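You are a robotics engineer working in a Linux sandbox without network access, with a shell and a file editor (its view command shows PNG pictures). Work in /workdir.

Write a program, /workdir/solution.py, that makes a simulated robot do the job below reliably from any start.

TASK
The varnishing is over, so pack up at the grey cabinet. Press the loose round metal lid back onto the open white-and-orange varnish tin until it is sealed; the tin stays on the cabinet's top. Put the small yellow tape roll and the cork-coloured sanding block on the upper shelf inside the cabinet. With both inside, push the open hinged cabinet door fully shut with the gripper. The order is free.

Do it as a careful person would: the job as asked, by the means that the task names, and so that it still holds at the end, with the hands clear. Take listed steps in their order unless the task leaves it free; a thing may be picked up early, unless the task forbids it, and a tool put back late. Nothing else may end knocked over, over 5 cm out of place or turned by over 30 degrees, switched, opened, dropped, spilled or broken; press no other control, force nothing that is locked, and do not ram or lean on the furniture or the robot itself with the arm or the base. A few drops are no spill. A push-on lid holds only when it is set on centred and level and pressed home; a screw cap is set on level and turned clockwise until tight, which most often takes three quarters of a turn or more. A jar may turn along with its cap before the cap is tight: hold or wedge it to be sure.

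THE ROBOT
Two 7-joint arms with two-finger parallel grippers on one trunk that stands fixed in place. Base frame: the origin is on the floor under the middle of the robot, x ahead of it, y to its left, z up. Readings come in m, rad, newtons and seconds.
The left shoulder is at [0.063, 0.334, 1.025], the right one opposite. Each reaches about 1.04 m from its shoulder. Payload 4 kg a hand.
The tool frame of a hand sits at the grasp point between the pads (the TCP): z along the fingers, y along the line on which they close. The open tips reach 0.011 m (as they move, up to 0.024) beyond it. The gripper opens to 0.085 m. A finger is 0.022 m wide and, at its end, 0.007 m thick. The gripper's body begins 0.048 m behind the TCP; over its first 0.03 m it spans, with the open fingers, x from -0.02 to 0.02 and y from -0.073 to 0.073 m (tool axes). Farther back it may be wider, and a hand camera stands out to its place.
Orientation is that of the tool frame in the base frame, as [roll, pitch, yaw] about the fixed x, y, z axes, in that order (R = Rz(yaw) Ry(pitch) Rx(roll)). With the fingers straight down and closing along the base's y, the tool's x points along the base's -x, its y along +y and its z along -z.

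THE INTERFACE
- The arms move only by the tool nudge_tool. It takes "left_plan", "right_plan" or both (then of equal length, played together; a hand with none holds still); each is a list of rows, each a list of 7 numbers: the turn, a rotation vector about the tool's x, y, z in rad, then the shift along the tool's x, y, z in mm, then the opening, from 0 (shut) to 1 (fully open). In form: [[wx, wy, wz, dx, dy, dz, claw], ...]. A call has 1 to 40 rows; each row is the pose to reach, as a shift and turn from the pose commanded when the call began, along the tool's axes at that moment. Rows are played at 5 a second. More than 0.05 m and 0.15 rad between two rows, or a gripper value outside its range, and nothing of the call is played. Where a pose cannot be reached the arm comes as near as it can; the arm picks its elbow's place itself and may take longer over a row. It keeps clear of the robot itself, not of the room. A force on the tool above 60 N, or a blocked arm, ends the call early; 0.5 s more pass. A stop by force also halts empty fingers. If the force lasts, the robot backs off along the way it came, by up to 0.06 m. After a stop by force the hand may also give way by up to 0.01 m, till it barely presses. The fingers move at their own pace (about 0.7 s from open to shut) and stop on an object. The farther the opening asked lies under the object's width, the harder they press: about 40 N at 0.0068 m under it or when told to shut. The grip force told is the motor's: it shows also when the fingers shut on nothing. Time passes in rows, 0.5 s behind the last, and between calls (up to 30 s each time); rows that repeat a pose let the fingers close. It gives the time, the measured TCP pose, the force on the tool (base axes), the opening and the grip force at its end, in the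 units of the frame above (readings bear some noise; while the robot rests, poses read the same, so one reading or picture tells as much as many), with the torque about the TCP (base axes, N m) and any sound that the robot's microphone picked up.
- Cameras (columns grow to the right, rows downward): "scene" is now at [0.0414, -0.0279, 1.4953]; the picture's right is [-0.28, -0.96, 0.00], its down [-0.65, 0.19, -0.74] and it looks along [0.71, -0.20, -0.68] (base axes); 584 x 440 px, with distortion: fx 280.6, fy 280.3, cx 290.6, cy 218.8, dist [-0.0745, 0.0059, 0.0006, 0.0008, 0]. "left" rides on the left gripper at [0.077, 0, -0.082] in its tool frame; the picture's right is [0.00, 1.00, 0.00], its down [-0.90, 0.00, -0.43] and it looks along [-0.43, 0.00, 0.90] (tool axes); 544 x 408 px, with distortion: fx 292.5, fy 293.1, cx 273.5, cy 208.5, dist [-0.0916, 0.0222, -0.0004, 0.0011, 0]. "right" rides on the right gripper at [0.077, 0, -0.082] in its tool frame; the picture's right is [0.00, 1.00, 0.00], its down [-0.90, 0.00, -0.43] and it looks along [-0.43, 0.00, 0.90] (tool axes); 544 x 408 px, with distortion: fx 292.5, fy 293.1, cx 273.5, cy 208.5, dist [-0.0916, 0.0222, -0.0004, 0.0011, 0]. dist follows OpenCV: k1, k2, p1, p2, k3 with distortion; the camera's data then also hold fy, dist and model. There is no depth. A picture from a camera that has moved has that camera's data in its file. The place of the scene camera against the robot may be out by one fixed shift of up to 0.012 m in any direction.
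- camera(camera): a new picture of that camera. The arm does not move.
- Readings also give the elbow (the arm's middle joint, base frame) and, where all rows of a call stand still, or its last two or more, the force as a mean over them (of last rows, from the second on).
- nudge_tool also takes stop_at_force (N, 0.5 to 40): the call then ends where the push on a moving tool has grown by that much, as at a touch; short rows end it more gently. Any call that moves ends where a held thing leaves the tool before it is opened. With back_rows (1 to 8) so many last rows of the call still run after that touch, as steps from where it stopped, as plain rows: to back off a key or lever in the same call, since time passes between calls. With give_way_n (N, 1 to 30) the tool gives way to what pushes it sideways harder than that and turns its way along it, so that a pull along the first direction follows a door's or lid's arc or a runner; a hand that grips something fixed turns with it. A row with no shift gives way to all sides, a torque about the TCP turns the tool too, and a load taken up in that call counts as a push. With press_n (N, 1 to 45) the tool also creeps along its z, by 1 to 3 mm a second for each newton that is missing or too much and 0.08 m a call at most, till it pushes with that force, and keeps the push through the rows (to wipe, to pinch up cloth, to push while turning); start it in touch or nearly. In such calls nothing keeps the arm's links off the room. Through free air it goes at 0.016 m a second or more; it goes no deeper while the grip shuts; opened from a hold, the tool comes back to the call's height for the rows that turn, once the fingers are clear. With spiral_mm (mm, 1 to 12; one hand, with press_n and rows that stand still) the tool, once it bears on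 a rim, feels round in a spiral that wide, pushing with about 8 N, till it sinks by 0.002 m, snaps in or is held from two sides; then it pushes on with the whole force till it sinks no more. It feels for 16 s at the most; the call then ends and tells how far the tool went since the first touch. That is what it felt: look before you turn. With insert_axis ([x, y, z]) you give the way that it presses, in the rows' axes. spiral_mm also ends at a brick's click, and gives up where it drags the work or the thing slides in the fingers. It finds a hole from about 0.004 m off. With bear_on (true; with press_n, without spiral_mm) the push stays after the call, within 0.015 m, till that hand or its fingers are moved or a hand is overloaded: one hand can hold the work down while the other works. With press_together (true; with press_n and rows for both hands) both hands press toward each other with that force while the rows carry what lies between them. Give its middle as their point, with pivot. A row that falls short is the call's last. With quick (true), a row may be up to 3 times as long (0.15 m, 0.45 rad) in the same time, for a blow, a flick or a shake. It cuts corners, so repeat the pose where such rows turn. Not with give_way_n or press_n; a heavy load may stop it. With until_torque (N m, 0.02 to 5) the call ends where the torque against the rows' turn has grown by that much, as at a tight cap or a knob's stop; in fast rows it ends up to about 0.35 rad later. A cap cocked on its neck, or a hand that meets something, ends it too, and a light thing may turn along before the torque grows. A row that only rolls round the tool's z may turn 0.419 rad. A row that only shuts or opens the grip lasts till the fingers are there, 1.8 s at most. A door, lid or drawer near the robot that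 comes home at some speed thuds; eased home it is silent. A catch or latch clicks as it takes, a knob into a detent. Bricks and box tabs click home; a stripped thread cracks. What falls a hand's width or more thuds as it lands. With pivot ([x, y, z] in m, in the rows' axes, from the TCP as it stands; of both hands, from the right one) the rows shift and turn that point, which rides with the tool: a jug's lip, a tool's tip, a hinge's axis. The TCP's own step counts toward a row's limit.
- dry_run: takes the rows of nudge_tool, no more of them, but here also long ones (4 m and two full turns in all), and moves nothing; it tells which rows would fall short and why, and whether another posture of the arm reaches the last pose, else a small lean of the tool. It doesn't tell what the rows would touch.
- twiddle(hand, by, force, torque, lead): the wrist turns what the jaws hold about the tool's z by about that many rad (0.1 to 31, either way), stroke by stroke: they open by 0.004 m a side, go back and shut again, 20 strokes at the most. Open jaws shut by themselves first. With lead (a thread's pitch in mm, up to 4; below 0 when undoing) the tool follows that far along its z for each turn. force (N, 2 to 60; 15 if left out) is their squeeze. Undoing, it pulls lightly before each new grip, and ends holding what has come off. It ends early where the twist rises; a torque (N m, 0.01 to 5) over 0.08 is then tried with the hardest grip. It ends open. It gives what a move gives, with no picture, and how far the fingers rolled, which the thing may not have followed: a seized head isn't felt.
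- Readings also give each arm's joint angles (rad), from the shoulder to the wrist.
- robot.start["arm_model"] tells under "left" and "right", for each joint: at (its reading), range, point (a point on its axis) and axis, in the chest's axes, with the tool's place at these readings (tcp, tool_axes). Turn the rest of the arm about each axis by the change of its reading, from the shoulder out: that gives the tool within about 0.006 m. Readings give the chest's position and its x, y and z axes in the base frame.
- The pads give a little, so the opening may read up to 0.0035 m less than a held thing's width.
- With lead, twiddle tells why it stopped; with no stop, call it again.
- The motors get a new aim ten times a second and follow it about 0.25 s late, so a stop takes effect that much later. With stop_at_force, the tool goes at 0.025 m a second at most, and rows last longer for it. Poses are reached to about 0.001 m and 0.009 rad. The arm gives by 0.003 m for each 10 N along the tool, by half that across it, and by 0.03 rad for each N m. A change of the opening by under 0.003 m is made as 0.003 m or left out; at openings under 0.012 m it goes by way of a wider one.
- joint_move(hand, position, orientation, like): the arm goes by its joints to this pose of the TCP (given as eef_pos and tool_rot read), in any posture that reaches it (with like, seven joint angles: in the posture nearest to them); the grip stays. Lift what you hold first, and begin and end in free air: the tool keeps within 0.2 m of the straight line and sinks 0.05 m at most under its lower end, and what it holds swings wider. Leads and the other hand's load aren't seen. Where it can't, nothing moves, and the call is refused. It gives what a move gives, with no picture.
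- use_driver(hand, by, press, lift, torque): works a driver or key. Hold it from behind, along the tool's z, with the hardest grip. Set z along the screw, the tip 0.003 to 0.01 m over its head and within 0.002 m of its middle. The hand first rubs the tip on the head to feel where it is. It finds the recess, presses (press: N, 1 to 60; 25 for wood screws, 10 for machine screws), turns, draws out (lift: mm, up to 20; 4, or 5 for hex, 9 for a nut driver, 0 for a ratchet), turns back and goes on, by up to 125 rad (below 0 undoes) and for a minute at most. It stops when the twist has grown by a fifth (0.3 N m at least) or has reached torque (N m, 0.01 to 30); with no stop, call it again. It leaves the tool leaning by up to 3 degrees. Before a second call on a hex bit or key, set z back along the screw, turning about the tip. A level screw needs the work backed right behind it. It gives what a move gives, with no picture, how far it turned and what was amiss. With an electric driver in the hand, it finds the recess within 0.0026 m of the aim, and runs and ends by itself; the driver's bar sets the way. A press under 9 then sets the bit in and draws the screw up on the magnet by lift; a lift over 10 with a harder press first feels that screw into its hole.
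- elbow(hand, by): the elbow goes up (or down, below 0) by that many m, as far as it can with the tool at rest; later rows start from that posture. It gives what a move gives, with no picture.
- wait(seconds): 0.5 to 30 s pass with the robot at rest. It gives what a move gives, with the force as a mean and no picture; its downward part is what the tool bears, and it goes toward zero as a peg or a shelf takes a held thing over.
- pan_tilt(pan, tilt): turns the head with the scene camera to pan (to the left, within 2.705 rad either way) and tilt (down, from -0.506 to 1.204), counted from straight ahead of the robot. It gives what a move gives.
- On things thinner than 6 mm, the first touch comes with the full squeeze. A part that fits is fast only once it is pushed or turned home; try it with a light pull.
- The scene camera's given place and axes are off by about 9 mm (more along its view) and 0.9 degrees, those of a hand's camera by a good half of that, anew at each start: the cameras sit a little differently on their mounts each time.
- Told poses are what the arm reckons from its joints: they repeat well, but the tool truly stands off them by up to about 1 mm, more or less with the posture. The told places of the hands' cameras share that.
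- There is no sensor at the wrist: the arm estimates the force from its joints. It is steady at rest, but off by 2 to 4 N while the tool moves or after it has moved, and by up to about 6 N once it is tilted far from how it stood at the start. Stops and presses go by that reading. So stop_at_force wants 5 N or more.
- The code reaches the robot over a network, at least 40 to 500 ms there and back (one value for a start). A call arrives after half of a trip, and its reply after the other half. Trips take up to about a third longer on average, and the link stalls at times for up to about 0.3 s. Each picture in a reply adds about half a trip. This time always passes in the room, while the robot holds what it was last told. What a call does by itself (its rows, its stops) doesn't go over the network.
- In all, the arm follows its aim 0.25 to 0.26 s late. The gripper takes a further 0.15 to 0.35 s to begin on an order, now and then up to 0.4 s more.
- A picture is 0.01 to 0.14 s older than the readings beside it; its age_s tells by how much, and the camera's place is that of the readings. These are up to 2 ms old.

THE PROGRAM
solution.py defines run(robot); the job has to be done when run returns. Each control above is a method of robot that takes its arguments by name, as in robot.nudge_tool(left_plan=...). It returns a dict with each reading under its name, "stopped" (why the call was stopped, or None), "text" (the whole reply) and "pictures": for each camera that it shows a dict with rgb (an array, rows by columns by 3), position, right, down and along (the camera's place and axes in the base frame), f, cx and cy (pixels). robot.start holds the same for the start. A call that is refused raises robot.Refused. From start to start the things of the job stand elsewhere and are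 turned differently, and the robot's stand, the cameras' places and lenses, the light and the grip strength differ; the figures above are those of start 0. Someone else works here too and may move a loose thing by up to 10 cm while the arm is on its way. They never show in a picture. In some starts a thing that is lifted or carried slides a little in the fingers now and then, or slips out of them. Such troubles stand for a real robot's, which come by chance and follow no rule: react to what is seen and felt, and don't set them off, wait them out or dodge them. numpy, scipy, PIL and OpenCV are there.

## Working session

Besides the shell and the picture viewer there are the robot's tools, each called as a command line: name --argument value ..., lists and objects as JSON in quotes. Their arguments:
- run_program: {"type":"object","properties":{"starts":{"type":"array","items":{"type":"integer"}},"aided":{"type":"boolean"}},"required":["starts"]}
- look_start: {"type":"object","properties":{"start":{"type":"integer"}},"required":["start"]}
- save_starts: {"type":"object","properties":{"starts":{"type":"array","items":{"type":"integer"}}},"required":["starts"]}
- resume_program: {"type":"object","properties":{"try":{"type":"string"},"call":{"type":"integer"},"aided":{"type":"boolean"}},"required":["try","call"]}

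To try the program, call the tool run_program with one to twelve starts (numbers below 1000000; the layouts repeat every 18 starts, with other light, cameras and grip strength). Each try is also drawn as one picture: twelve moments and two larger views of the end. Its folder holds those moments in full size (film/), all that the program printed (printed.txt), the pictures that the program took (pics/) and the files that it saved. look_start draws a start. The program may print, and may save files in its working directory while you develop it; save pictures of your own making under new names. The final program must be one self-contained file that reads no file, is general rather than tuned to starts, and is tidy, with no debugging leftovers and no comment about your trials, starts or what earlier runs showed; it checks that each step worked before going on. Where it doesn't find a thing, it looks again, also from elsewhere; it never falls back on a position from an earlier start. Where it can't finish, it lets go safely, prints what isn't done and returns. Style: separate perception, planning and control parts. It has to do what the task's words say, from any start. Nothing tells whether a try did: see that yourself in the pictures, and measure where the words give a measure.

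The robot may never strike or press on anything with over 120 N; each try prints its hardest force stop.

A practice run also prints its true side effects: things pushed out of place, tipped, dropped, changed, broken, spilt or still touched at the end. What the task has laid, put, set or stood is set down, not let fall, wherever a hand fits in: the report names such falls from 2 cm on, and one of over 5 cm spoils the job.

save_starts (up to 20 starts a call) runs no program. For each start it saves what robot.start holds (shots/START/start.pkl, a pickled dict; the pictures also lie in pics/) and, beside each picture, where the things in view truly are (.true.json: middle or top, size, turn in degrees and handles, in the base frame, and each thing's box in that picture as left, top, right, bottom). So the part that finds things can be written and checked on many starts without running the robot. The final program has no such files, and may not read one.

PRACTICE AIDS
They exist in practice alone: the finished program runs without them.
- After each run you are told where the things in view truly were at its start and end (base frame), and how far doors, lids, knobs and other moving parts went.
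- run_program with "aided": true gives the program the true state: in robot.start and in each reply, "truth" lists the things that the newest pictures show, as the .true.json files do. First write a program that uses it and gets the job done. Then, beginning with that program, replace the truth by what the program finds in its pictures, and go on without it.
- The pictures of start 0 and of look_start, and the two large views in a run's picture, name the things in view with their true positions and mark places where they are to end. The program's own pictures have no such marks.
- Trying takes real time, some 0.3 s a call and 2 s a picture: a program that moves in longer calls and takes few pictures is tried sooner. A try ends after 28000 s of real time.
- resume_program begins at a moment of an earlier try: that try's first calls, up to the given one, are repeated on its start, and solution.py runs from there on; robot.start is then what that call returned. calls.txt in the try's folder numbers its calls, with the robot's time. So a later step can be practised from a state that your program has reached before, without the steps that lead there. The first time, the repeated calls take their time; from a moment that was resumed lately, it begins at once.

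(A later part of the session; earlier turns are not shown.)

```bash
cd /workdir/dev; sed -n 245,375p e_job.py; cat d_ctrl.py; cat dbg.py
```

```text
        self.body.least_opening[self.hand] = least_opening

    def set_down(self, down, away, opening):
        """Lower the held thing till it rests, let go and draw back."""
        if self.body.feel(self.hand, shifted(down, -UP * 0.002), 6) > 0.008:
            self.body.feel(self.hand, shifted(down, -UP * 0.002), 10)
        self.body.grip(self.hand, opening)
        self.held = None
        self.body.move(self.hand, away, speed=0.06)
        self.body.grip(self.hand, FULL_OPENING)

    def empty_hand(self):
        """After a trouble, put back what is still held. What has slipped out is to be sought below the hand."""
        if self.held is None:
            return
        name, thing, _, (over, down, away, opening) = self.held
        if self.hand in self.body.least_opening:
            self.reach([Option(0.0, [over, down])], touch=("top",))
            self.set_down(down, away, opening)
        else:
            thing, self.held = thing._replace(place=self.body.pose(self.hand).p), None
            self.body.grip(self.hand, FULL_OPENING)
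        self.scene.expect(name, thing)


class Sealing:
    """Brings the lid to the front edge, pinches it, sets it on the tin, centres it and presses it home."""

    aim = "the lid pressed onto the tin"

    def __init__(self, worker):
        self.worker, self.body = worker, worker.body
        self.done = False
        self.carrier = None         # the hand that took the lid to the tin, as long as it may lie there
        self.came_along = 0.0       # the heading along which it came
        self.sounds_before = 0      # how many sounds had been heard by then
        self.centrings = 0

    def run(self):
        worker = self.worker
        if self.carrier is None:
            worker.find("tin")
            self.bring_to_edge()
            self.carry()
        self.centre_and_press()
        self.done = True

    def bring_to_edge(self):
        """A lid is too thin to be pinched off the top, so it is slid part of the way over the edge."""
        worker, scene = self.worker, self.worker.scene
        for _ in range(5):
            lid = worker.find("lid")
            if scene.cabinet.local(lid.place)[0] < LID_AT_EDGE + 0.005:
                return
            obstacles = [thing_solid(name, thing) for name, thing in scene.on_top.items() if name != "lid"]
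            options = lid_push_options(scene.cabinet, lid, obstacles)
            plan = worker.reach_with_either(options, opening=PUSH_OPENING, without=("lid",), touch=("top",))
            seen = scene.spot(worker.view(worker.hand), "lid")
            DBG('before push', seen and (seen.place - lid.place, seen.score))
            if seen is None or flat_distance(seen.place, lid.place) < 0.005 + seen.doubt:
                self.push(*plan.poses[1:3])
                scene.on_top["lid"] = lid._replace(place=plan.note)
        raise Trouble("the lid did not come to the edge")

    def push(self, start, end):
        body, hand = self.body, self.worker.hand
        body.grip(hand, PUSH_OPENING)
        body.go(hand, shifted(start, UP * 0.03))
        height = body.feel(hand, shifted(start, -UP * 0.008), 5, speed=0.012) - 0.007
        DBG('touch', height)
        if height < 0.002:
            body.move(hand, start, end, speed=0.025, stop_at_force=15)
            body.move(hand, shifted(body.aim[hand], 0.005 * unit(start.p - end.p)))
        body.rise(hand, HOVER)
        body.grip(hand, FULL_OPENING)

    def choose_carry(self):
        worker, scene = self.worker, self.worker.scene
        holds = [(hand, LID_LOAD,
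                  worker.prospects(hand, pinch_options(scene.cabinet, scene.on_top["lid"], roll),
                                   opening=PINCH_OPENING, without=("lid",), touch=("top",)),
                  worker.prospects(hand, set_on_options(scene.cabinet, scene.on_top["tin"], roll),
                                   opening=RELEASE_OPENING, without=("lid",), touch=("tin",), load=LID_LOAD))
                 for hand in HANDS for roll in (np.pi / 2, -np.pi / 2)]
        for sway in SWAYS:
            carry = worker.best_carry("lid", holds, sway)
            if carry is not None:
                return carry
        raise NoWay("neither hand can bring the lid to the tin")

    def pinch(self):
        """Take the lid by its overhanging edge; return the hand's roll and the poses before it, on it and over it."""
        worker, body, scene = self.worker, self.body, self.worker.scene
        lid, carry = scene.on_top["lid"], self.choose_carry()
        hand, plan = carry.hand, carry.take
        worker.begin(carry)
        seen = scene.spot(worker.view(hand), "lid")
        DBG('before pinch', seen and (seen.place - lid.place, seen.score))
        if seen is not None and flat_distance(seen.place, lid.place) > 0.005 + seen.doubt:
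            scene.on_top["lid"] = seen
            raise Trouble("the lid was moved")
        _, before, pinch, *lift = plan.poses
        body.grip(hand, PINCH_OPENING)
        body.go(hand, before)
        if body.feel(hand, pinch, 8) > 0.004 or not 0.0015 < body.grip(hand, 0.0) < 0.007:
            body.grip(hand, PINCH_OPENING)
            body.move(hand, before)
            raise Trouble("the fingers missed the lid")
        return plan.note, before, pinch, lift

    def carry(self):
        roll, before, pinch, lift = self.pinch()
        worker, body, hand = self.worker, self.body, self.worker.hand
        worker.take("lid", LID_LOAD, 0.0015, (lift[1], pinch, before, PINCH_OPENING))
        self.carrier, self.sounds_before, self.centrings = hand, len(body.sounds), 0
        body.go(hand, lift[0], speed=0.05)
        body.go(hand, lift[1])
        plan = self.come_over_tin(roll)
        (_, over, down, away), self.came_along = plan.poses, plan.note
        body.go(hand, over)
        worker.set_down(down, away, RELEASE_OPENING)

    def come_over_tin(self, roll):
        """Bring the lid over the tin, and make sure that the tin still stands there; return the plan for setting it on."""
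        worker, scene, confirmed = self.worker, self.worker.scene, False
        for _ in range(4):
            tin = scene.on_top["tin"]
            plan = worker.reach(set_on_options(scene.cabinet, tin, roll), opening=RELEASE_OPENING, touch=("tin",))
            seen = scene.spot(worker.view(worker.hand), "tin")
            DBG('before set-on', seen and (seen.place - tin.place, seen.score, seen.doubt))
            if confirmed if seen is None else flat_distance(seen.place, tin.place) < 0.006 + seen.doubt + 0.006 * confirmed:


# ======================================================================================
# Control
# ======================================================================================

class Body:
    """Drives the robot, and keeps its newest readings and the poses and openings last commanded."""

    def __init__(self, robot):
        self.robot, self.readings = robot, robot.start
        chest = np.array(robot.start["chest position"])
        self.arms = {hand: Arm(robot.start["arm_model"][hand], chest) for hand in HANDS}
        self.aim = {hand: self.pose(hand) for hand in HANDS}
        self.claw = {hand: FULL_OPENING for hand in HANDS}
        self.least_opening = {}     # for a hand that holds something: the opening under which it is empty
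        self.sounds = []

    def pose(self, hand):
        return Pose(np.array(self.readings[hand + "_eef_pos"]),
                    Rotation.from_euler("xyz", self.readings[hand + "_tool_rot"]).as_matrix())

    def posture(self, hand):
        return np.array(self.readings[hand + "_joint angles"])

    def opening(self, hand):
        return self.readings[hand + "_gripper_width"]

    def heard(self, sound, since):
        """Is that sound among those that came after the first so many?"""
        return any(sound in line for line in self.sounds[since:])

    def balls(self, hand, posture=None):
        posture = self.posture(hand) if posture is None else posture
        middles, radii = self.arms[hand].balls(posture, hand_balls(self.opening(hand)))
        return middles[0], radii

    def all_balls(self):
        return [np.concatenate(part) for part in zip(*map(self.balls, HANDS))]

    def listen(self, reply):
        self.sounds += [line for line in reply["text"].splitlines() if line.startswith("heard")]
        return reply

    def note(self, reply, hand, aim):
        """Keep a move's reply. Where the tool is not at its aim, the robot goes on from where the tool is."""
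        self.readings = self.listen(reply)
        pose = self.pose(hand)
        there = np.linalg.norm(pose.p - aim.p) < 0.0025 and angle_between(pose.R, aim.R) < 0.025
        self.aim[hand] = aim if there and not reply["stopped"] else pose
        LOG(self, hand, aim)
        left_it = "left the tool" in str(reply["stopped"])
        if hand in self.least_opening and (left_it or self.opening(hand) < self.least_opening[hand]):
            del self.least_opening[hand]
            raise Slipped("it slipped out of the fingers")
        return reply["stopped"]

    def play(self, hand, poses, **options):
        """Play one row for each pose; tell why the call stopped early, if it did."""
        start, claw = self.aim[hand], float(np.clip(self.claw[hand] / FULL_OPENING, 0, 1))
        rows = [[*Rotation.from_matrix(start.R.T @ pose.R).as_rotvec().tolist(),
                 *(1000 * start.R.T @ (pose.p - start.p)).tolist(), claw] for pose in poses]
        return self.note(self.robot.nudge_tool(**{hand + "_plan": rows}, **options), hand, poses[-1])

    def move(self, hand, *poses, speed=0.12, **options):
        """Go through the poses in straight lines; tell why the move stopped early, if it did."""
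        path = [self.aim[hand]]
        for pose in poses:
            path += between(path[-1], pose, steps_needed(path[-1], pose, speed / 5, 0.11))
        for first in range(1, len(path), 40):
            if self.play(hand, path[first:first + 40], **options):
                break
        return self.readings["stopped"]

    def go(self, hand, *poses, **options):
        """Move through free air, and make sure that the tool got there."""
        self.move(hand, *poses, **options)
        if np.linalg.norm(self.pose(hand).p - poses[-1].p) > 0.006:
            raise Trouble("the hand did not get where it was sent")

    def feel(self, hand, goal, force, speed=0.02):
        """Move toward the goal till something is felt; tell how far short of it the tool stands."""
        way = unit(goal.p - self.pose(hand).p)
        self.move(hand, goal, speed=speed, stop_at_force=force)
        return float((goal.p - self.pose(hand).p) @ way)

    def rise(self, hand, height):
        self.move(hand, shifted(self.aim[hand], UP * height))

    def press(self, hand, direction, force):
        """Press along the direction with that force."""
        self.play(hand, [self.aim[hand]] * 12, press_n=force, insert_axis=(self.aim[hand].R.T @ direction).tolist())

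    def grip(self, hand, opening):
        """Drive the fingers to an opening; tell the opening at which they came to rest."""
        self.least_opening.pop(hand, None)
        if opening != self.claw[hand] or abs(self.opening(hand) - opening) > 0.004:
            self.claw[hand] = opening
            self.play(hand, [self.aim[hand]] * 3)
        return self.opening(hand)

    def travel(self, hand, route):
        """Go by the joints through the postures, in pieces that the robot accepts and that keep the tool near a straight line."""
        route = list(route)
        for _ in range(40):
            line = np.linspace(self.posture(hand), route[0], 25)
            tcp = self.arms[hand].forward(line)[2]
            last = max(k for k in range(1, 25) if k == 1 or nearly_straight(tcp[:k + 1]))
            while not self.swing(hand, line[last]):
                last //= 2
                if last == 0:
                    raise NoWay("the robot refused the move")
            if last == 24:
                route.pop(0)
            if not route:
                return
        raise NoWay("the arm did not come to the end of its route")

    def swing(self, hand, posture):
        """Go by the joints to a posture; tell whether the robot accepted the move."""
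        pose = self.arms[hand].pose(posture)
        try:
            reply = self.robot.joint_move(hand=hand, position=pose.p.tolist(), like=posture.tolist(),
                                          orientation=Rotation.from_matrix(pose.R).as_euler("xyz").tolist())
        except self.robot.Refused:
            DBG('REFUSED', posture)
            return False
        if self.note(reply, hand, pose):
            raise Trouble("the arm was stopped on its way")
        return True

    def turn_head(self, pan, tilt):
        self.readings = self.robot.pan_tilt(pan=float(pan), tilt=float(tilt))

    def picture(self, camera):
        return self.listen(self.robot.camera(camera=camera))["pictures"][camera]


def nearly_straight(points):
    line = np.linspace(points[0], points[-1], len(points))
    return (np.linalg.norm(points - line, axis=1).max() < 0.12
            and points[:, 2].min() > min(points[0, 2], points[-1, 2]) - 0.03)


import pickle, time, traceback
np.set_printoptions(precision=4, suppress=True, linewidth=200)
_LOGF=[]
def DBG(*a):
    if not _LOGF: _LOGF.append(open('log.txt','w'))
    print(*a,file=_LOGF[0],flush=True)
def LOG(b,h,aim):
    p=b.pose(h); r=b.readings
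    extra=[l for l in r['text'].split('\n') if not l.startswith(('left_','right_','chest','head','clock','left joints','right joints','truth','stops so far'))]
    import sys
    f=sys._getframe(2); names=[]
    while f and len(names)<5: names.append(f.f_code.co_name); f=f.f_back
    DBG('   .',h[0],r['clock'],'<'.join(n for n in names if n not in('play','move','travel'))[:28],p.p,'err',np.round((p.p-aim.p)*1000,1),round(angle_between(p.R,aim.R),3),'F',r[h+'_contact_force'],'w',r[h+'_gripper_width'],r[h+'_gripper_force'],' | '.join(extra).replace("the commanded pose now lies on the row's line, as far along as the tool got",'').replace('the force on the tool changed by as much as was asked','force')[:300])
def REPORT(w):
    return ' '.join('%s(%.3f %.3f %.0f s%.2f d%.0f)'%(n,*t.place[:2],np.degrees(t.yaw),t.score,t.doubt*1000) for n,t in w.scene.on_top.items())
_SN=[]
def SNAP(w,name):
    c=w.scene.cabinet; r=w.body.listen(w.body.robot.camera(camera=w.hand)); pose=w.body.pose(w.hand)
    tr=[t for t in r.get('truth',[]) if {'tape':'tape','block':'block','lid':'lid'}[name.split()[0]] in t['name']]
    t=w.held.thing
    _SN.append(dict(name=name,picture=r['pictures'][w.hand],balls=w.body.all_balls(),error=w.camera_errors[w.hand],cab=(*c.origin[:2],c.yaw,c.door),pose=tuple(pose),truth=tr,thing=(t.place,t.yaw,tuple(t.shape)),grasp=tuple(w.held.way_back[1])))
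    pickle.dump(_SN,open('snaps.pkl','wb'))
    DBG('held',name,[(pose.R.T@(np.array(x['centre'])-pose.p)*1000).round(1) for x in tr if 'centre' in x])
_DN=[0]
def DUMP(w,why=''):
    s=w.scene
    if s is None: return
    c=s.cabinet; _DN[0]+=1
    T=lambda d:{n:(t.place,t.yaw,tuple(t.shape),t.score,t.doubt) for n,t in d.items()}
    pickle.dump(dict(cab=(*c.origin[:2],c.yaw,c.door),shown=s.clutter.shown.astype('f4'),marked=s.clutter.marked.astype('f4'),on_top=T(s.on_top),on_shelf=T(s.on_shelf),wanted=s.wanted,hand=w.hand,errors=w.camera_errors,
        readings={k:v for k,v in w.body.readings.items() if k not in('pictures','truth')},model=w.body.robot.start['arm_model'],claw=w.body.claw),open('dump%d.pkl'%_DN[0],'wb'))
    DBG('DUMP',_DN[0],why)
```

```bash
cd /workdir/dev; cat a_head.py; cat b_top.py
```

```text
"""Pack up at the grey cabinet: seal the varnish tin, shelve the tape and the sanding block, shut the door.

The file has five parts: the known shapes, perception, planning, control, and the job itself.
Lengths are in metres, angles in radians, forces in newtons, and places in the robot's base frame.
The cabinet's own frame has its origin on the floor under the middle of its front, with u running
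into the cabinet and v to the left.
"""
from collections import namedtuple
from contextlib import suppress
from functools import lru_cache
from itertools import product

import cv2
import numpy as np
from scipy.ndimage import binary_dilation, distance_transform_edt, map_coordinates
from scipy.optimize import least_squares
from scipy.sparse.csgraph import dijkstra
from scipy.spatial.transform import Rotation

# ======================================================================================
# Known shapes and plain geometry
# ======================================================================================

TOP_Z = 0.900               # the cabinet's top
TOP_THICKNESS = 0.022
HALF_WIDTH = 0.374
DEPTH = 0.450
SHELF_Z = 0.482             # the upper shelf
SHELF_FRONT = 0.031
FLOOR_Z = 0.070             # the cabinet's floor
HINGE_V = -0.349
DOOR_WIDTH = 0.347
DOOR_THICKNESS = 0.018
DOOR_TOP = 0.875
SIDE_WALL_V = -0.500

TIN_RADIUS, TIN_HEIGHT = 0.053, 0.117
LID_RADIUS, LID_HEIGHT, DOT_RADIUS = 0.0525, 0.0035, 0.0163
TAPE_RADIUS, TAPE_HEIGHT = 0.031, 0.019
BLOCK_SIZE = np.array([0.110, 0.062, 0.030])
RIM_Z = TOP_Z + TIN_HEIGHT

FULL_OPENING = 0.085
FINGER_WIDTH = 0.022
FINGER_THICKNESS = 0.007

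PLATFORM_MIDDLE, PLATFORM_HALF, PLATFORM_Z = np.array([0.035, 0.0]), np.array([0.13, 0.45]), 0.745

UP = np.array([0.0, 0.0, 1.0])
HANDS = ("right", "left")
OTHER = {"right": "left", "left": "right"}

Pose = namedtuple("Pose", "p R")


class Trouble(Exception):
    """A step did not work out."""


class NoWay(Trouble):
    """The arm cannot get there without meeting something."""


class NotFound(Trouble):
    """A thing does not show in the pictures."""


class Slipped(Trouble):
    """What the hand held has left it."""


def unit(vector):
    vector = np.asarray(vector, float)
    return vector / np.linalg.norm(vector)


def level(heading):
    """The level unit vector with that heading."""
    return np.array([np.cos(heading), np.sin(heading), 0.0])


def heading_of(vector):
    return float(np.arctan2(vector[1], vector[0]))


def wrap(angle):
    return (angle + np.pi) % (2 * np.pi) - np.pi


def about_z(angle):
    return np.column_stack([level(angle), level(angle + np.pi / 2), UP])


def at_height(point, z):
    return np.array([point[0], point[1], z])


def flat_distance(a, b):
    return float(np.hypot(a[0] - b[0], a[1] - b[1]))


def shifted(pose, shift):
    return Pose(pose.p + shift, pose.R)


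def angle_between(a, b):
    return float(Rotation.from_matrix(a.T @ b).magnitude())


def hand_axes(heading, pitch, roll=0.0):
    """Tool axes with the fingers along heading and pitch below level; at roll 0 the camera is on top."""
    z = level(heading) * np.cos(pitch) - UP * np.sin(pitch)
    x = level(heading) * np.sin(pitch) + UP * np.cos(pitch)
    return np.column_stack([x, np.cross(z, x), z]) @ about_z(roll)


def tip_reach(opening):
    """How far the finger tips stand beyond the TCP at that opening."""
    return float(np.sqrt(0.0575 ** 2 - (opening / 2 - 0.0056) ** 2)) - 0.0332


def between(a, b, count):
    """count evenly spaced poses after a, the last of them b."""
    turn = Rotation.from_matrix(a.R.T @ b.R).as_rotvec()
    return [Pose(a.p + (b.p - a.p) * t, a.R @ Rotation.from_rotvec(turn * t).as_matrix())
            for t in np.arange(1, count + 1) / count]


def steps_needed(a, b, step, turn):
    return max(1, int(np.ceil(max(np.linalg.norm(b.p - a.p) / step, angle_between(a.R, b.R) / turn))))


class Cabinet:
    """Where the cabinet stands, and how far its right door is open."""

    def __init__(self, x, y, yaw, door):
        self.origin, self.yaw, self.door = np.array([x, y, 0.0]), yaw, door
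        self.axes = about_z(yaw)
        self.inward = self.axes[:, 0]

    def place(self, uvz):
        return self.origin + np.asarray(uvz, float) @ self.axes.T

    def local(self, points):
        return (np.asarray(points, float) - self.origin) @ self.axes

    def on_door(self, along, out, z, angle=None):
        """The point so far along the door from its hinge and so far out from its outer face."""
        angle = self.door if angle is None else angle
        return self.place(np.array([0.0, HINGE_V, z]) + about_z(angle) @ [-out, along, 0.0])



def circle(middle, radius, angles):
    """Points round a level circle; middle and radius may be many."""
    return middle + np.asarray(radius)[..., None] * np.stack([np.cos(angles), np.sin(angles), 0 * angles], axis=-1)


def tin_outline(edges, place):
    """How clearly a view shows the rim, the two sides and the foot of a tin at that place."""
    toward = edges.view.position - place
    facing, half = heading_of(toward), np.arccos(min(1.0, TIN_RADIUS / np.hypot(*toward[:2])))
    arc = np.array([0.0, 0.05])
    rim = circle(at_height(place, RIM_Z), TIN_RADIUS, np.linspace(0, 2 * np.pi, 20, endpoint=False)[:, None] + arc)
    foot = circle(place, TIN_RADIUS, facing + np.linspace(-half, half, 10)[:, None] + arc)
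    flanks = circle(place, TIN_RADIUS, facing + np.array([-half, half]))
    sides = dashes([(point, point + UP * TIN_HEIGHT) for point in flanks], 0.006)
    outline = np.vstack([rim, foot, sides]) if half > 0.9 else rim
    return edges.support(outline, 2).sum() / max(edges.view.project(outline[:, 0])[1].sum(), len(outline) / 2)


def centre_of_rings(view, guess):
    """The middle of the fine rings that edge the tin's mouth, near a guess at their height."""
    grey = np.log(cv2.GaussianBlur(view.rgb.mean(axis=2), (0, 0), 0.6) + 10)
    rings = circle(0.0, np.arange(0.043, 0.056, 0.0005)[:, None], np.linspace(0, 2 * np.pi, 60, endpoint=False))
    best = np.array(guess, float)
    for step, count in ((0.001, 7), (0.00025, 4)):
        middles = best + np.mgrid[-count:count + 1, -count:count + 1, 0:1].reshape(3, -1).T * step
        points = middles[:, None, None] + rings
        steps = np.tanh(np.diff(view.lookup(grey, points), axis=1) / 0.08)
        best = middles[np.argmax((steps.mean(axis=2) ** 2).sum(axis=1))]
    return best


class Clutter:
    """The space just over the cabinet's top, as cells. A cell counts as filled till pictures show bare grey through it."""

    CELL = 0.008
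    LOW = np.array([0.0, -HALF_WIDTH, TOP_Z + 0.012])
    HIGH = np.array([DEPTH, HALF_WIDTH, TOP_Z + 0.095])

    def __init__(self, cabinet):
        self.cabinet = cabinet
        grid = np.mgrid[tuple(slice(low, high, self.CELL) for low, high in zip(self.LOW, self.HIGH))]
        self.cells = cabinet.place(np.moveaxis(grid, 0, -1))
        self.shown, self.marked = np.zeros((2, *self.cells.shape[:3]))
        self.gaps = None

    def add(self, view, ours, hidden):
        """Count a picture in, the more the nearer it is.

        ours are the pixels of the job's flat things, hidden those of the tin.
        """
        smooth = cv2.GaussianBlur(view.rgb, (0, 0), 1.0)
        shade = np.log(smooth + 10) - np.log(cv2.medianBlur(smooth.astype(np.uint8), 61) + 10.0)
        warm = sum(view.colours(self.cabinet, TOP).values()) > 0.3
        marks = ((np.abs(shade.mean(axis=2)) > 0.13) | warm) & ~ours
        marks = cv2.dilate(marks.astype(np.float32), np.ones((7, 7)))
        shown = view.lookup((view.free & ~hidden).astype(np.float32), self.cells) > 0.9
        weight = shown * (0.2 / np.linalg.norm(self.cells - view.position, axis=-1)) ** 2
        self.shown += weight
        self.marked += weight * (view.lookup(marks, self.cells) > 0.5)
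        self.gaps = None

    def leave_out(self, place, radius):
        """Take the cells round a place as empty, since a known thing stands there."""
        self.shown += 5 * (np.linalg.norm((self.cells - place)[..., :2], axis=-1) < radius)
        self.gaps = None

    def filled(self):
        """The filled cells, less those that would float with nothing under them."""
        filled = self.marked >= 0.83 * self.shown
        for layer in range(3, filled.shape[2]):
            filled[..., layer] &= binary_dilation(filled[..., layer - 1])
        return filled

    def distance(self, points):
        if self.gaps is None:
            self.gaps = distance_transform_edt(~np.pad(self.filled(), 12), sampling=self.CELL) - self.CELL / 2
        where = np.moveaxis((self.cabinet.local(points) - self.LOW) / self.CELL + 12, -1, 0)
        return map_coordinates(self.gaps, where, order=1, cval=1.0)


class Scene:
    """What is known of the cabinet and of the things of the job."""

    SHAPES = {"lid": (DOT,), "tape": (TAPE,), "block": (BLOCK, BLOCK_ON_EDGE)}
    LIKELY = 0.72           # the least score of a sighting that is believed
    NEARBY = 0.14           # how far from its last place a thing is still taken to be the same

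    def __init__(self, cabinet):
        self.cabinet, self.clutter = cabinet, Clutter(cabinet)
        self.wanted = {"tin", "lid", "tape", "block"}       # what is to be found on the top
        self.on_top, self.on_shelf = {}, {}

    def expect(self, name, thing):
        """A thing has left the hand: it is to be sought on the top, first of all below that place."""
        self.wanted.add(name)
        u, _, z = self.cabinet.local(thing.place)
        if u > -0.06 and z > TOP_Z - 0.01:
            self.on_top[name] = thing._replace(place=at_height(thing.place, TOP_Z), doubt=0.02)

    def tin_pixels(self, view):
        tin = self.on_top.get("tin")
        if tin is None:
            return np.zeros(view.free.shape, bool)
        return covered(view, tin, BODIES["tin"], 0.004 + min(0.03, tin.doubt + view.doubt))

    def spot(self, view, name):
        """The view's best sighting of a thing on the top, near its last place if it has one; or None."""
        if name == "tin":
            found = sightings(view, self.cabinet, TOP, TIN_MOUTH)
            edges = Edges(view, 2.5) if found else None
            found = [seen._replace(score=min(seen.score + 0.1, 0.5 + 1.5 * tin_outline(edges, seen.place))) for seen in found]
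        else:
            hidden = self.tin_pixels(view)
            found = [seen for shape in self.SHAPES[name] for seen in sightings(view, self.cabinet, TOP, shape, hidden=hidden)]
        if name in self.on_top:
            found = [seen for seen in found if flat_distance(seen.place, self.on_top[name].place) < self.NEARBY]
        return self.best(found)

    def best(self, found):
        return max((seen for seen in found if seen.score > self.LIKELY), key=lambda seen: seen.score, default=None)

    def spot_lid_on_tin(self, view):
        found = sightings(view, self.cabinet, TOP, DOT, foot=RIM_Z)
        return self.best(seen for seen in found if flat_distance(seen.place, self.on_top["tin"].place) < self.NEARBY)

    def spot_on_shelf(self, view, name):
        return self.best(seen for shape in self.SHAPES[name] for seen in sightings(view, self.cabinet, SHELF, shape))

    def take_in(self, view, target=None):
        """Bring the places on the top up to date with a view; return its sighting of the target, if any."""
        found = {}
        for name in ("tin", "lid", "tape", "block"):
            seen = self.spot(view, name) if name in self.wanted else None
            if seen is None:
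                continue
            if name == "tin" and seen.doubt < 0.003:
                seen = seen._replace(place=at_height(centre_of_rings(view, at_height(seen.place, RIM_Z - 0.001)), TOP_Z))
            known, found[name] = self.on_top.get(name), seen
            if name == target or known is None or (seen.score > 0.8 and (
                    seen.doubt < known.doubt or flat_distance(seen.place, known.place) > seen.doubt + known.doubt)):
                self.on_top[name] = seen
        return found.get(target)

    def carve(self, view):
        """Learn from a view where the top is bare."""
        ours = np.zeros(view.free.shape, bool)
        for name, thing in self.on_top.items():
            if name == "tin":
                self.clutter.leave_out(thing.place, TIN_RADIUS + 0.02)
            else:
                ours |= covered(view, thing, BODIES.get(name, thing.shape), 0.008)
        self.clutter.add(view, ours, self.tin_pixels(view))
```

View /workdir/runs/027_start39/pics/067_right.png

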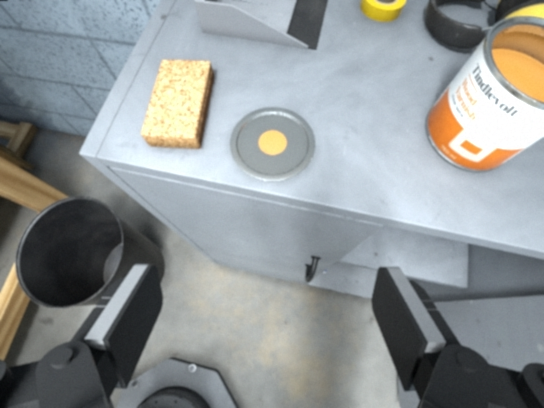

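```bash
cd /workdir/runs/027_start39; ls; ls pics | tail; grep -v '^   \.' log.txt | cut -c1-260 | tail -50; cat /workdir/dev/b_perc.py
```

```text
calls.txt
dump1.pkl
film
film.png
log.txt
pics
printed.txt
solution.py
059_right.json
059_right.png
060_scene.json
060_scene.png
062_right.json
062_right.png
065_right.json
065_right.png
067_right.json
067_right.png
cabinet [ 0.5993 -0.3492  0.    ] [ 0.2594 98.952 ] 0.24150735
start tin(0.730 -0.436 66 s0.94 d19) lid(0.960 -0.317 167 s0.85 d53) tape(0.935 -0.310 164 s0.79 d52) block(0.680 -0.084 -172 s0.90 d19)
===== the lid pressed onto the tin right 0
plan 108 165 0.5 None [ 0.1605 -0.5536  0.7069  1.8666  0.3517  1.7057  2.6115] inf
plan 104 13 1.84 None [ 0.139   0.5868  0.2939  0.8827 -0.2321  1.0833  0.121 ] inf
plan 104 15 2.64 None [ 0.0344  0.5835  0.0583  0.876  -0.052   1.0722  0.0339] inf
plan 106 59 1.44 None [ 0.1949  0.5211  0.3639  0.9528 -0.2636  1.0888  0.1458] inf
calibration 5 [ 0.002  -0.0005  0.0049  0.0018 -0.0062  0.0051] 0.43375428716746
plan 264 318 0.48 None [ 0.3679 -0.2887  0.6227  2.0987  0.4126  0.7042 -0.4064] inf
cabinet [ 0.5999 -0.347   0.    ] [ -0.3164 100.473 ] 0.3650061
study None None tin(0.730 -0.436 66 s0.94 d19) lid(0.960 -0.317 167 s0.85 d53) tape(0.932 -0.305 -166 s0.90 d3) block(0.680 -0.084 -172 s0.90 d19)
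study None None tin(0.730 -0.436 66 s0.94 d19) lid(0.960 -0.317 167 s0.85 d53) tape(0.931 -0.305 126 s0.94 d3) block(0.680 -0.084 -172 s0.90 d19)
study None None tin(0.730 -0.436 66 s0.94 d19) lid(0.960 -0.317 167 s0.85 d53) tape(0.931 -0.305 126 s0.94 d3) block(0.680 -0.084 -172 s0.90 d19)
study None None tin(0.730 -0.436 66 s0.94 d19) lid(0.960 -0.317 167 s0.85 d53) tape(0.931 -0.305 126 s0.94 d3) block(0.680 -0.084 -172 s0.90 d19)
study None None tin(0.730 -0.436 66 s0.94 d19) lid(0.960 -0.317 167 s0.85 d53) tape(0.931 -0.305 126 s0.94 d3) block(0.680 -0.084 -172 s0.90 d19)
study None None tin(0.730 -0.436 66 s0.94 d19) lid(0.960 -0.317 167 s0.85 d53) tape(0.931 -0.305 126 s0.94 d3) block(0.680 -0.084 -172 s0.90 d19)
plan 264 400 0.18 None [ 0.356   0.2996  0.7178  1.4836 -0.3632  0.839   0.289 ] inf
study tin (array([ 0.7326, -0.4326,  0.9   ]), np.float64(0.91), np.float64(0.0019)) tin(0.733 -0.433 46 s0.91 d2) lid(0.960 -0.317 167 s0.85 d53) tape(0.931 -0.305 126 s0.94 d3) block(0.680 -0.084 -172 s0.90 d19)
plan 259 427 0.18 None [ 0.1988  0.9225  0.5882  0.7451 -0.6012  0.9689  0.2511] inf
study lid None tin(0.733 -0.433 46 s0.91 d2) lid(0.960 -0.317 167 s0.85 d53) tape(0.931 -0.306 89 s0.89 d2) block(0.680 -0.084 -172 s0.90 d19)
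plan 258 434 0.04 None [-0.3354  0.9195 -0.1145  0.7563 -0.5989  1.0215  1.1105] inf
study lid None tin(0.733 -0.433 46 s0.91 d2) lid(0.960 -0.317 167 s0.85 d53) tape(0.931 -0.306 89 s0.89 d2) block(0.680 -0.084 -172 s0.90 d19)
plan 255 404 0.26 None [ 0.7189  0.9976  1.1631  0.8459 -0.4498  1.0164 -0.6397] inf
study lid None tin(0.733 -0.433 46 s0.91 d2) tape(0.931 -0.306 89 s0.89 d2) block(0.680 -0.084 -172 s0.90 d19) lid(0.961 -0.317 68 s0.78 d53)
plan 190 347 0.18 None [ 0.4449  0.2776  0.6389  1.5445 -0.3223  0.7785  0.2669] inf
study lid None tin(0.733 -0.433 46 s0.91 d2) tape(0.931 -0.306 89 s0.89 d2) block(0.684 -0.080 -172 s0.98 d9)
plan 261 373 0.18 None [ 0.6114  0.3346  0.5054  1.4504 -0.2989  0.7988  0.2362] inf
study lid (array([ 0.6628, -0.1993,  0.9   ]), np.float64(0.96), np.float64(0.0026)) tin(0.733 -0.433 46 s0.91 d2) tape(0.931 -0.306 89 s0.89 d2) block(0.684 -0.082 -172 s0.94 d3) lid(0.663 -0.199 45 s0.96 d3)
plan 264 304 0.56 None [ 0.0953 -0.1672 -0.0801  2.1767 -0.1263  0.3488  0.1428] inf
study lid None tin(0.733 -0.433 46 s0.91 d2) tape(0.931 -0.306 89 s0.89 d2) block(0.684 -0.082 -172 s0.94 d3) lid(0.663 -0.199 45 s0.96 d3)
TROUBLE Traceback (most recent call last):
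  File "solution.py", line 2048, in pursue
    task.run()
    ~~~~~~~~^^
  File "solution.py", line 1682, in run
    self.bring_to_edge()
    ~~~~~~~~~~~~~~~~~~^^
  File "solution.py", line 1691, in bring_to_edge
    lid = worker.find("lid")
  File "solution.py", line 1553, in find
    raise NotFound(f"the {name} was not found")
<run_path>.NotFound: the lid was not found

DUMP 1 

# ======================================================================================
# Perception
# ======================================================================================

# A patch of colour: an upright prism with that footprint, at these heights over what it stands on.
Shape = namedtuple("Shape", "colour half corner heights hole", defaults=(0.0,))
Sighting = namedtuple("Sighting", "place yaw shape score doubt", defaults=(1.0, 0.0))
Surface = namedtuple("Surface", "z u_range v_range")


def round_shape(colour, radius, heights, hole=0.0):
    return Shape(colour, np.array([radius, radius]), radius, heights, hole)


def block_shape(length, width, height):
    return Shape("orange", np.array([length, width]) / 2, 0.003, tuple(np.linspace(0.001, height, 7)))


DOT = round_shape("orange", DOT_RADIUS, (LID_HEIGHT,))
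TIN_MOUTH = round_shape("orange", 0.0435, (TIN_HEIGHT - 0.004,))
TAPE = round_shape("yellow", TAPE_RADIUS, tuple(np.linspace(0.001, TAPE_HEIGHT, 5)), hole=0.020)
BLOCK = block_shape(*BLOCK_SIZE)
BLOCK_ON_EDGE = block_shape(*BLOCK_SIZE[[0, 2, 1]])
# The whole of those things that are known by a patch on them.
BODIES = {"tin": round_shape(None, TIN_RADIUS, tuple(np.linspace(0, TIN_HEIGHT + LID_HEIGHT, 9))),
          "lid": round_shape(None, LID_RADIUS, (LID_HEIGHT,))}

TOP = Surface(TOP_Z, (0.0, DEPTH), (-HALF_WIDTH, HALF_WIDTH))
SHELF = Surface(SHELF_Z, (SHELF_FRONT, 0.30), (-0.345, 0.0))


def ramp(value, low, high):
    return np.clip((value - low) / (high - low), 0, 1)


def outline_distance(offsets, half, corner):
    """Signed distance in the plane from a rectangle with rounded corners."""
    a, b = np.moveaxis(np.abs(offsets) - half + corner, -1, 0)
    return np.hypot(np.maximum(a, 0), np.maximum(b, 0)) + np.minimum(np.maximum(a, b), 0) - corner


class Camera:
    """A picture's camera, put right by its mounting error: a shift and a turn in its own axes."""

    def __init__(self, picture, error=np.zeros(6)):
        told = np.array([picture["right"], picture["down"], picture["along"]], float)
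        self.position = np.array(picture["position"]) + error[:3] @ told
        self.axes = Rotation.from_rotvec(error[3:]).as_matrix() @ told
        self.focal = np.array([picture["f"], picture.get("fy", picture["f"])])
        self.middle = np.array([picture["cx"], picture["cy"]])
        self.distortion = np.array(picture.get("dist", np.zeros(5)), float)
        self.size = np.array(picture["rgb"].shape[1::-1])

    def project(self, points):
        """The pixels of points, and which of them lie in the picture."""
        seen = (points - self.position) @ self.axes.T
        x, y = np.moveaxis(seen[..., :2] / np.maximum(seen[..., 2:], 1e-3), -1, 0).clip(-3, 3)
        k1, k2, p1, p2, k3 = self.distortion
        r = x * x + y * y
        radial = 1 + r * (k1 + r * (k2 + r * k3))
        pixels = np.stack([x * radial + 2 * p1 * x * y + p2 * (r + 2 * x * x),
                           y * radial + 2 * p2 * x * y + p1 * (r + 2 * y * y)], axis=-1) * self.focal + self.middle
        return pixels, (r < 2.5) & ((pixels > 2) & (pixels < self.size - 3)).all(axis=-1)

    def rays(self):
        """The unit ray of each pixel."""
        pixels = np.stack(np.meshgrid(*map(np.arange, self.size)), axis=-1).reshape(-1, 1, 2)
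        flat = cv2.undistortPoints((pixels - self.middle) / self.focal, np.eye(3), self.distortion)[:, 0]
        rays = np.column_stack([flat, np.ones(len(flat))]) @ self.axes
        return (rays / np.linalg.norm(rays, axis=1, keepdims=True)).reshape(*self.size[::-1], 3)


class View(Camera):
    """A picture, and which of its pixels show the room rather than the robot (given as balls)."""

    def __init__(self, picture, error, robot_balls, doubt=0.0):
        super().__init__(picture, error)
        self.picture, self.robot_balls, self.doubt, self.tints = picture, robot_balls, doubt, {}
        self.rgb = np.asarray(picture["rgb"], np.float32)
        self.ray = self.rays()
        self.free = outline_distance(self.trace(PLATFORM_Z) - PLATFORM_MIDDLE, PLATFORM_HALF + 0.02, 0.0) > 0
        for middle, radius in zip(*robot_balls):
            far = np.linalg.norm(middle - self.position)
            if far > 1.15 * radius:
                self.free &= self.ray @ (middle - self.position) < np.sqrt(far ** 2 - (1.1 * radius) ** 2)

    def corrected(self, error):
        """The same picture, once its camera's mounting error is known."""
        return View(self.picture, error, self.robot_balls)

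    def trace(self, z, pixels=...):
        """Where the rays of those pixels come down to height z."""
        ray = self.ray[pixels]
        drop = max(self.position[2] - z, 1e-4)
        return self.position[:2] + ray[..., :2] * (drop / np.maximum(-ray[..., 2:], 1e-6))

    def lookup(self, image, points, outside=0.0):
        """An image's values at the pixels of points."""
        pixels, inside = self.project(points)
        flat = np.where(inside[..., None], pixels, -9).reshape(-1, 2)
        return map_coordinates(image, flat[:, ::-1].T, order=1, cval=outside).reshape(inside.shape)

    def colours(self, cabinet, surface):
        """How orange and how yellow each pixel is, with the grey surface as the measure of white."""
        if surface not in self.tints:
            self.tints[surface] = self.measure_colours(cabinet, surface)
        return self.tints[surface]

    def measure_colours(self, cabinet, surface):
        spot = cabinet.local(np.dstack([self.trace(surface.z), np.zeros(self.free.shape)]))
        on_it = self.free & within(spot[..., 0], *surface.u_range) & within(spot[..., 1], *surface.v_range)
        smooth = cv2.GaussianBlur(self.rgb, (0, 0), 0.8)
        sample = smooth[on_it if on_it.sum() > 1000 else self.free] + 1
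        sample /= sample.mean(axis=1, keepdims=True)
        cast = sample[:, 0] - sample[:, 2]
        tint = np.median(sample[cast <= np.percentile(cast, 15) + 0.18], axis=0)
        red, green, blue = np.moveaxis(smooth / tint, -1, 0)
        warmth, hue = (red - blue) / (red + green + blue + 15), (green - blue) / np.maximum(red - blue, 1)
        washed_out = ramp(smooth[..., 0], 232, 250)     # there, orange looks paler and yellower than it is
        warm = ramp(warmth * (1 + 0.7 * washed_out), 0.07, 0.19)
        yellow = ramp(hue - 2.5 * washed_out * np.maximum(0, 0.2 - warmth), 0.66, 0.78)
        return {"orange": warm * (1 - yellow), "yellow": warm * yellow}


def within(values, low, high, slack=0.0):
    return (values > low - slack) & (values < high + slack)


def miss_distance(view, pixels, shape, foot, x, y, yaw):
    """How far the rays of those pixels pass outside the shape, as it stands at that place on height foot."""
    turn = about_z(yaw)[:2, :2]
    offsets = [(view.trace(foot + height, pixels) - (x, y)) @ turn for height in shape.heights]
    miss = np.min([outline_distance(offset, shape.half, shape.corner) for offset in offsets], axis=0)
    return np.maximum(miss, shape.hole - np.linalg.norm(offsets[-1], axis=-1)) if shape.hole else miss


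def fit_shape(view, colour, usable, shape, foot, guess):
    """Move the shape from the guess (x, y, yaw) till it covers its patch of colour; the score is their overlap."""
    turning = shape.corner < shape.half.max()
    pose, extent = np.array(guess, float), np.hypot(*shape.half) + shape.heights[-1] - shape.heights[0]
    grain = np.linalg.norm(view.position - [*pose[:2], foot + shape.heights[-1]]) / view.focal[0]
    near = np.nonzero(usable & (np.linalg.norm(view.trace(foot + shape.heights[-1]) - pose[:2], axis=-1) < extent + 0.04))
    near = tuple(index[::len(near[0]) // 9000 + 1] for index in near)
    for softness, band in ((max(0.003, grain), 0.02), (0.8 * grain, 0.004 + 2 * grain)):
        chosen = np.abs(miss_distance(view, near, shape, foot, *pose)) < band
        pixels = tuple(index[chosen] for index in near)
        if len(pixels[0]) < 20:
            return None

        def mismatch(free):
            miss = miss_distance(view, pixels, shape, foot, *free[:2], free[-1] if turning else 0.0)
            return 0.5 - 0.5 * np.tanh(miss / softness) - colour[pixels]

        count = 3 if turning else 2
        pose[:count] = least_squares(mismatch, pose[:count], x_scale=[0.01, 0.01, 0.2][:count], max_nfev=12).x
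    miss = miss_distance(view, near, shape, foot, *pose)
    inside, patch = miss < 0, (colour[near] > 0.5) & (miss < 0.008 + grain)
    grid = np.mgrid[-1:1:9j, -1:1:9j].reshape(2, -1).T * shape.half * 0.85 @ about_z(pose[2])[:2, :2].T + pose[:2]
    shown = view.lookup(usable.astype(np.float32), np.column_stack([grid, np.full(81, foot + shape.heights[-1])])).mean()
    score = (inside & patch).sum() / max((inside | patch).sum(), 1) * min(1.0, shown / 0.7)
    place = np.array([*pose[:2], foot])
    sight = view.position - place - UP * shape.heights[-1]
    doubt = view.doubt + 0.008 * (sight @ sight) / max(sight[2], 0.01) + 0.02 * (1 - shown)
    return Sighting(place, pose[2], shape, score, doubt)


def covered(view, thing, shape, margin):
    """The pixels that a thing of that shape covers."""
    return miss_distance(view, ..., shape._replace(hole=0.0), thing.place[2], *thing.place[:2], thing.yaw) < margin


def sightings(view, cabinet, surface, shape, foot=None, hidden=False, tries=3):
    """The places on a surface where the picture, but for its hidden pixels, shows the shape; best first."""
    foot = surface.z if foot is None else foot
    colour, usable, cell = view.colours(cabinet, surface)[shape.colour], view.free & ~np.array(hidden), 0.004
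    u, v = np.meshgrid(np.arange(surface.u_range[0] - 0.05, surface.u_range[1] + 0.03, cell),
                       np.arange(surface.v_range[0] - 0.05, surface.v_range[1] + 0.05, cell))
    places = cabinet.place(np.dstack([u, v, np.full(u.shape, foot + np.mean(shape.heights))]))
    plan = view.lookup(colour * usable, places).astype(np.float32)
    spread = np.sqrt(shape.half.prod()) / cell
    blob = cv2.GaussianBlur(plan, (0, 0), 0.7 * spread) - cv2.GaussianBlur(plan, (0, 0), 1.4 * spread)
    peaks = np.argwhere((blob >= cv2.dilate(blob, np.ones((9, 9)))) & (blob > 0.06))
    found = []
    for peak in sorted(map(tuple, peaks), key=lambda peak: -blob[peak])[:tries]:
        offsets = (places - places[peak])[..., :2]
        offsets = offsets[(plan > 0.5) & (np.linalg.norm(offsets, axis=-1) < 0.07)]
        yaw = heading_of(np.linalg.eigh(offsets.T @ offsets)[1][:, 1])
        seen = fit_shape(view, colour, usable, shape, foot, (*places[peak][:2], yaw))
        if seen is not None:
            u, v, _ = cabinet.local(seen.place)
            if within(u, *surface.u_range, slack=0.03) and within(v, *surface.v_range, slack=0.03):
                found.append(seen)
    return sorted(found, key=lambda seen: -seen.score)


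class Hold:
    """How a thing looks to the camera of the hand that has just closed on it."""

    def __init__(self, view, pose, thing):
        shape = thing.shape
        face = np.mgrid[-1:1:61j, -1:1:61j, 0:1].reshape(3, -1).T * np.r_[shape.half + 0.006, 0]
        face = face[outline_distance(face[:, :2], shape.half, shape.corner) < 0.006]
        face = thing.place + UP * shape.heights[-1] + face @ about_z(thing.yaw).T
        face = face[view.lookup(view.free.astype(np.float32), face) > 0.9]
        self.face, self.up, self.look = (face - pose.p) @ pose.R, UP @ pose.R, view.lookup(self.warmth(view), face)

    @staticmethod
    def warmth(view):
        smooth = cv2.GaussianBlur(view.rgb, (0, 0), 1.2)
        return (smooth[..., 0] - smooth[..., 2]) / (smooth.sum(axis=2) + 15)

    def has_slid(self, view, pose):
        """Has the thing sunk or tipped in the fingers since, by more than a little?"""
        warmth, depths = self.warmth(view), np.arange(0.0, 0.031, 0.002)
        looks = [view.lookup(warmth, pose.p + (self.face - self.up * depth) @ pose.R.T) for depth in depths]
        likeness = [np.corrcoef(self.look, look)[0, 1] for look in looks]
        DBG('held: sunk', depths[np.argmax(likeness)], round(max(likeness), 2), round(likeness[0], 2))
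        return depths[np.argmax(likeness)] > 0.005 or likeness[0] < 0.7


def mounting_error(shots, height):
    """A hand camera's mounting error, from pictures and the pixels where they show one point of known height.

    Returns the error and the worst misfit in pixels.
    """
    def misfit(values):
        point = np.r_[values[6:], height]
        return np.concatenate([Camera(picture, values[:6]).project(point)[0] - pixel for picture, pixel, _ in shots])

    def residuals(values):
        return np.r_[misfit(values) / 0.7, values[:6] / [0.004, 0.004, 0.008, 0.009, 0.009, 0.009]]

    values = least_squares(residuals, np.r_[np.zeros(6), shots[-1][2][:2]], x_scale=0.005).x
    return values[:6], np.abs(misfit(values)).max()
```

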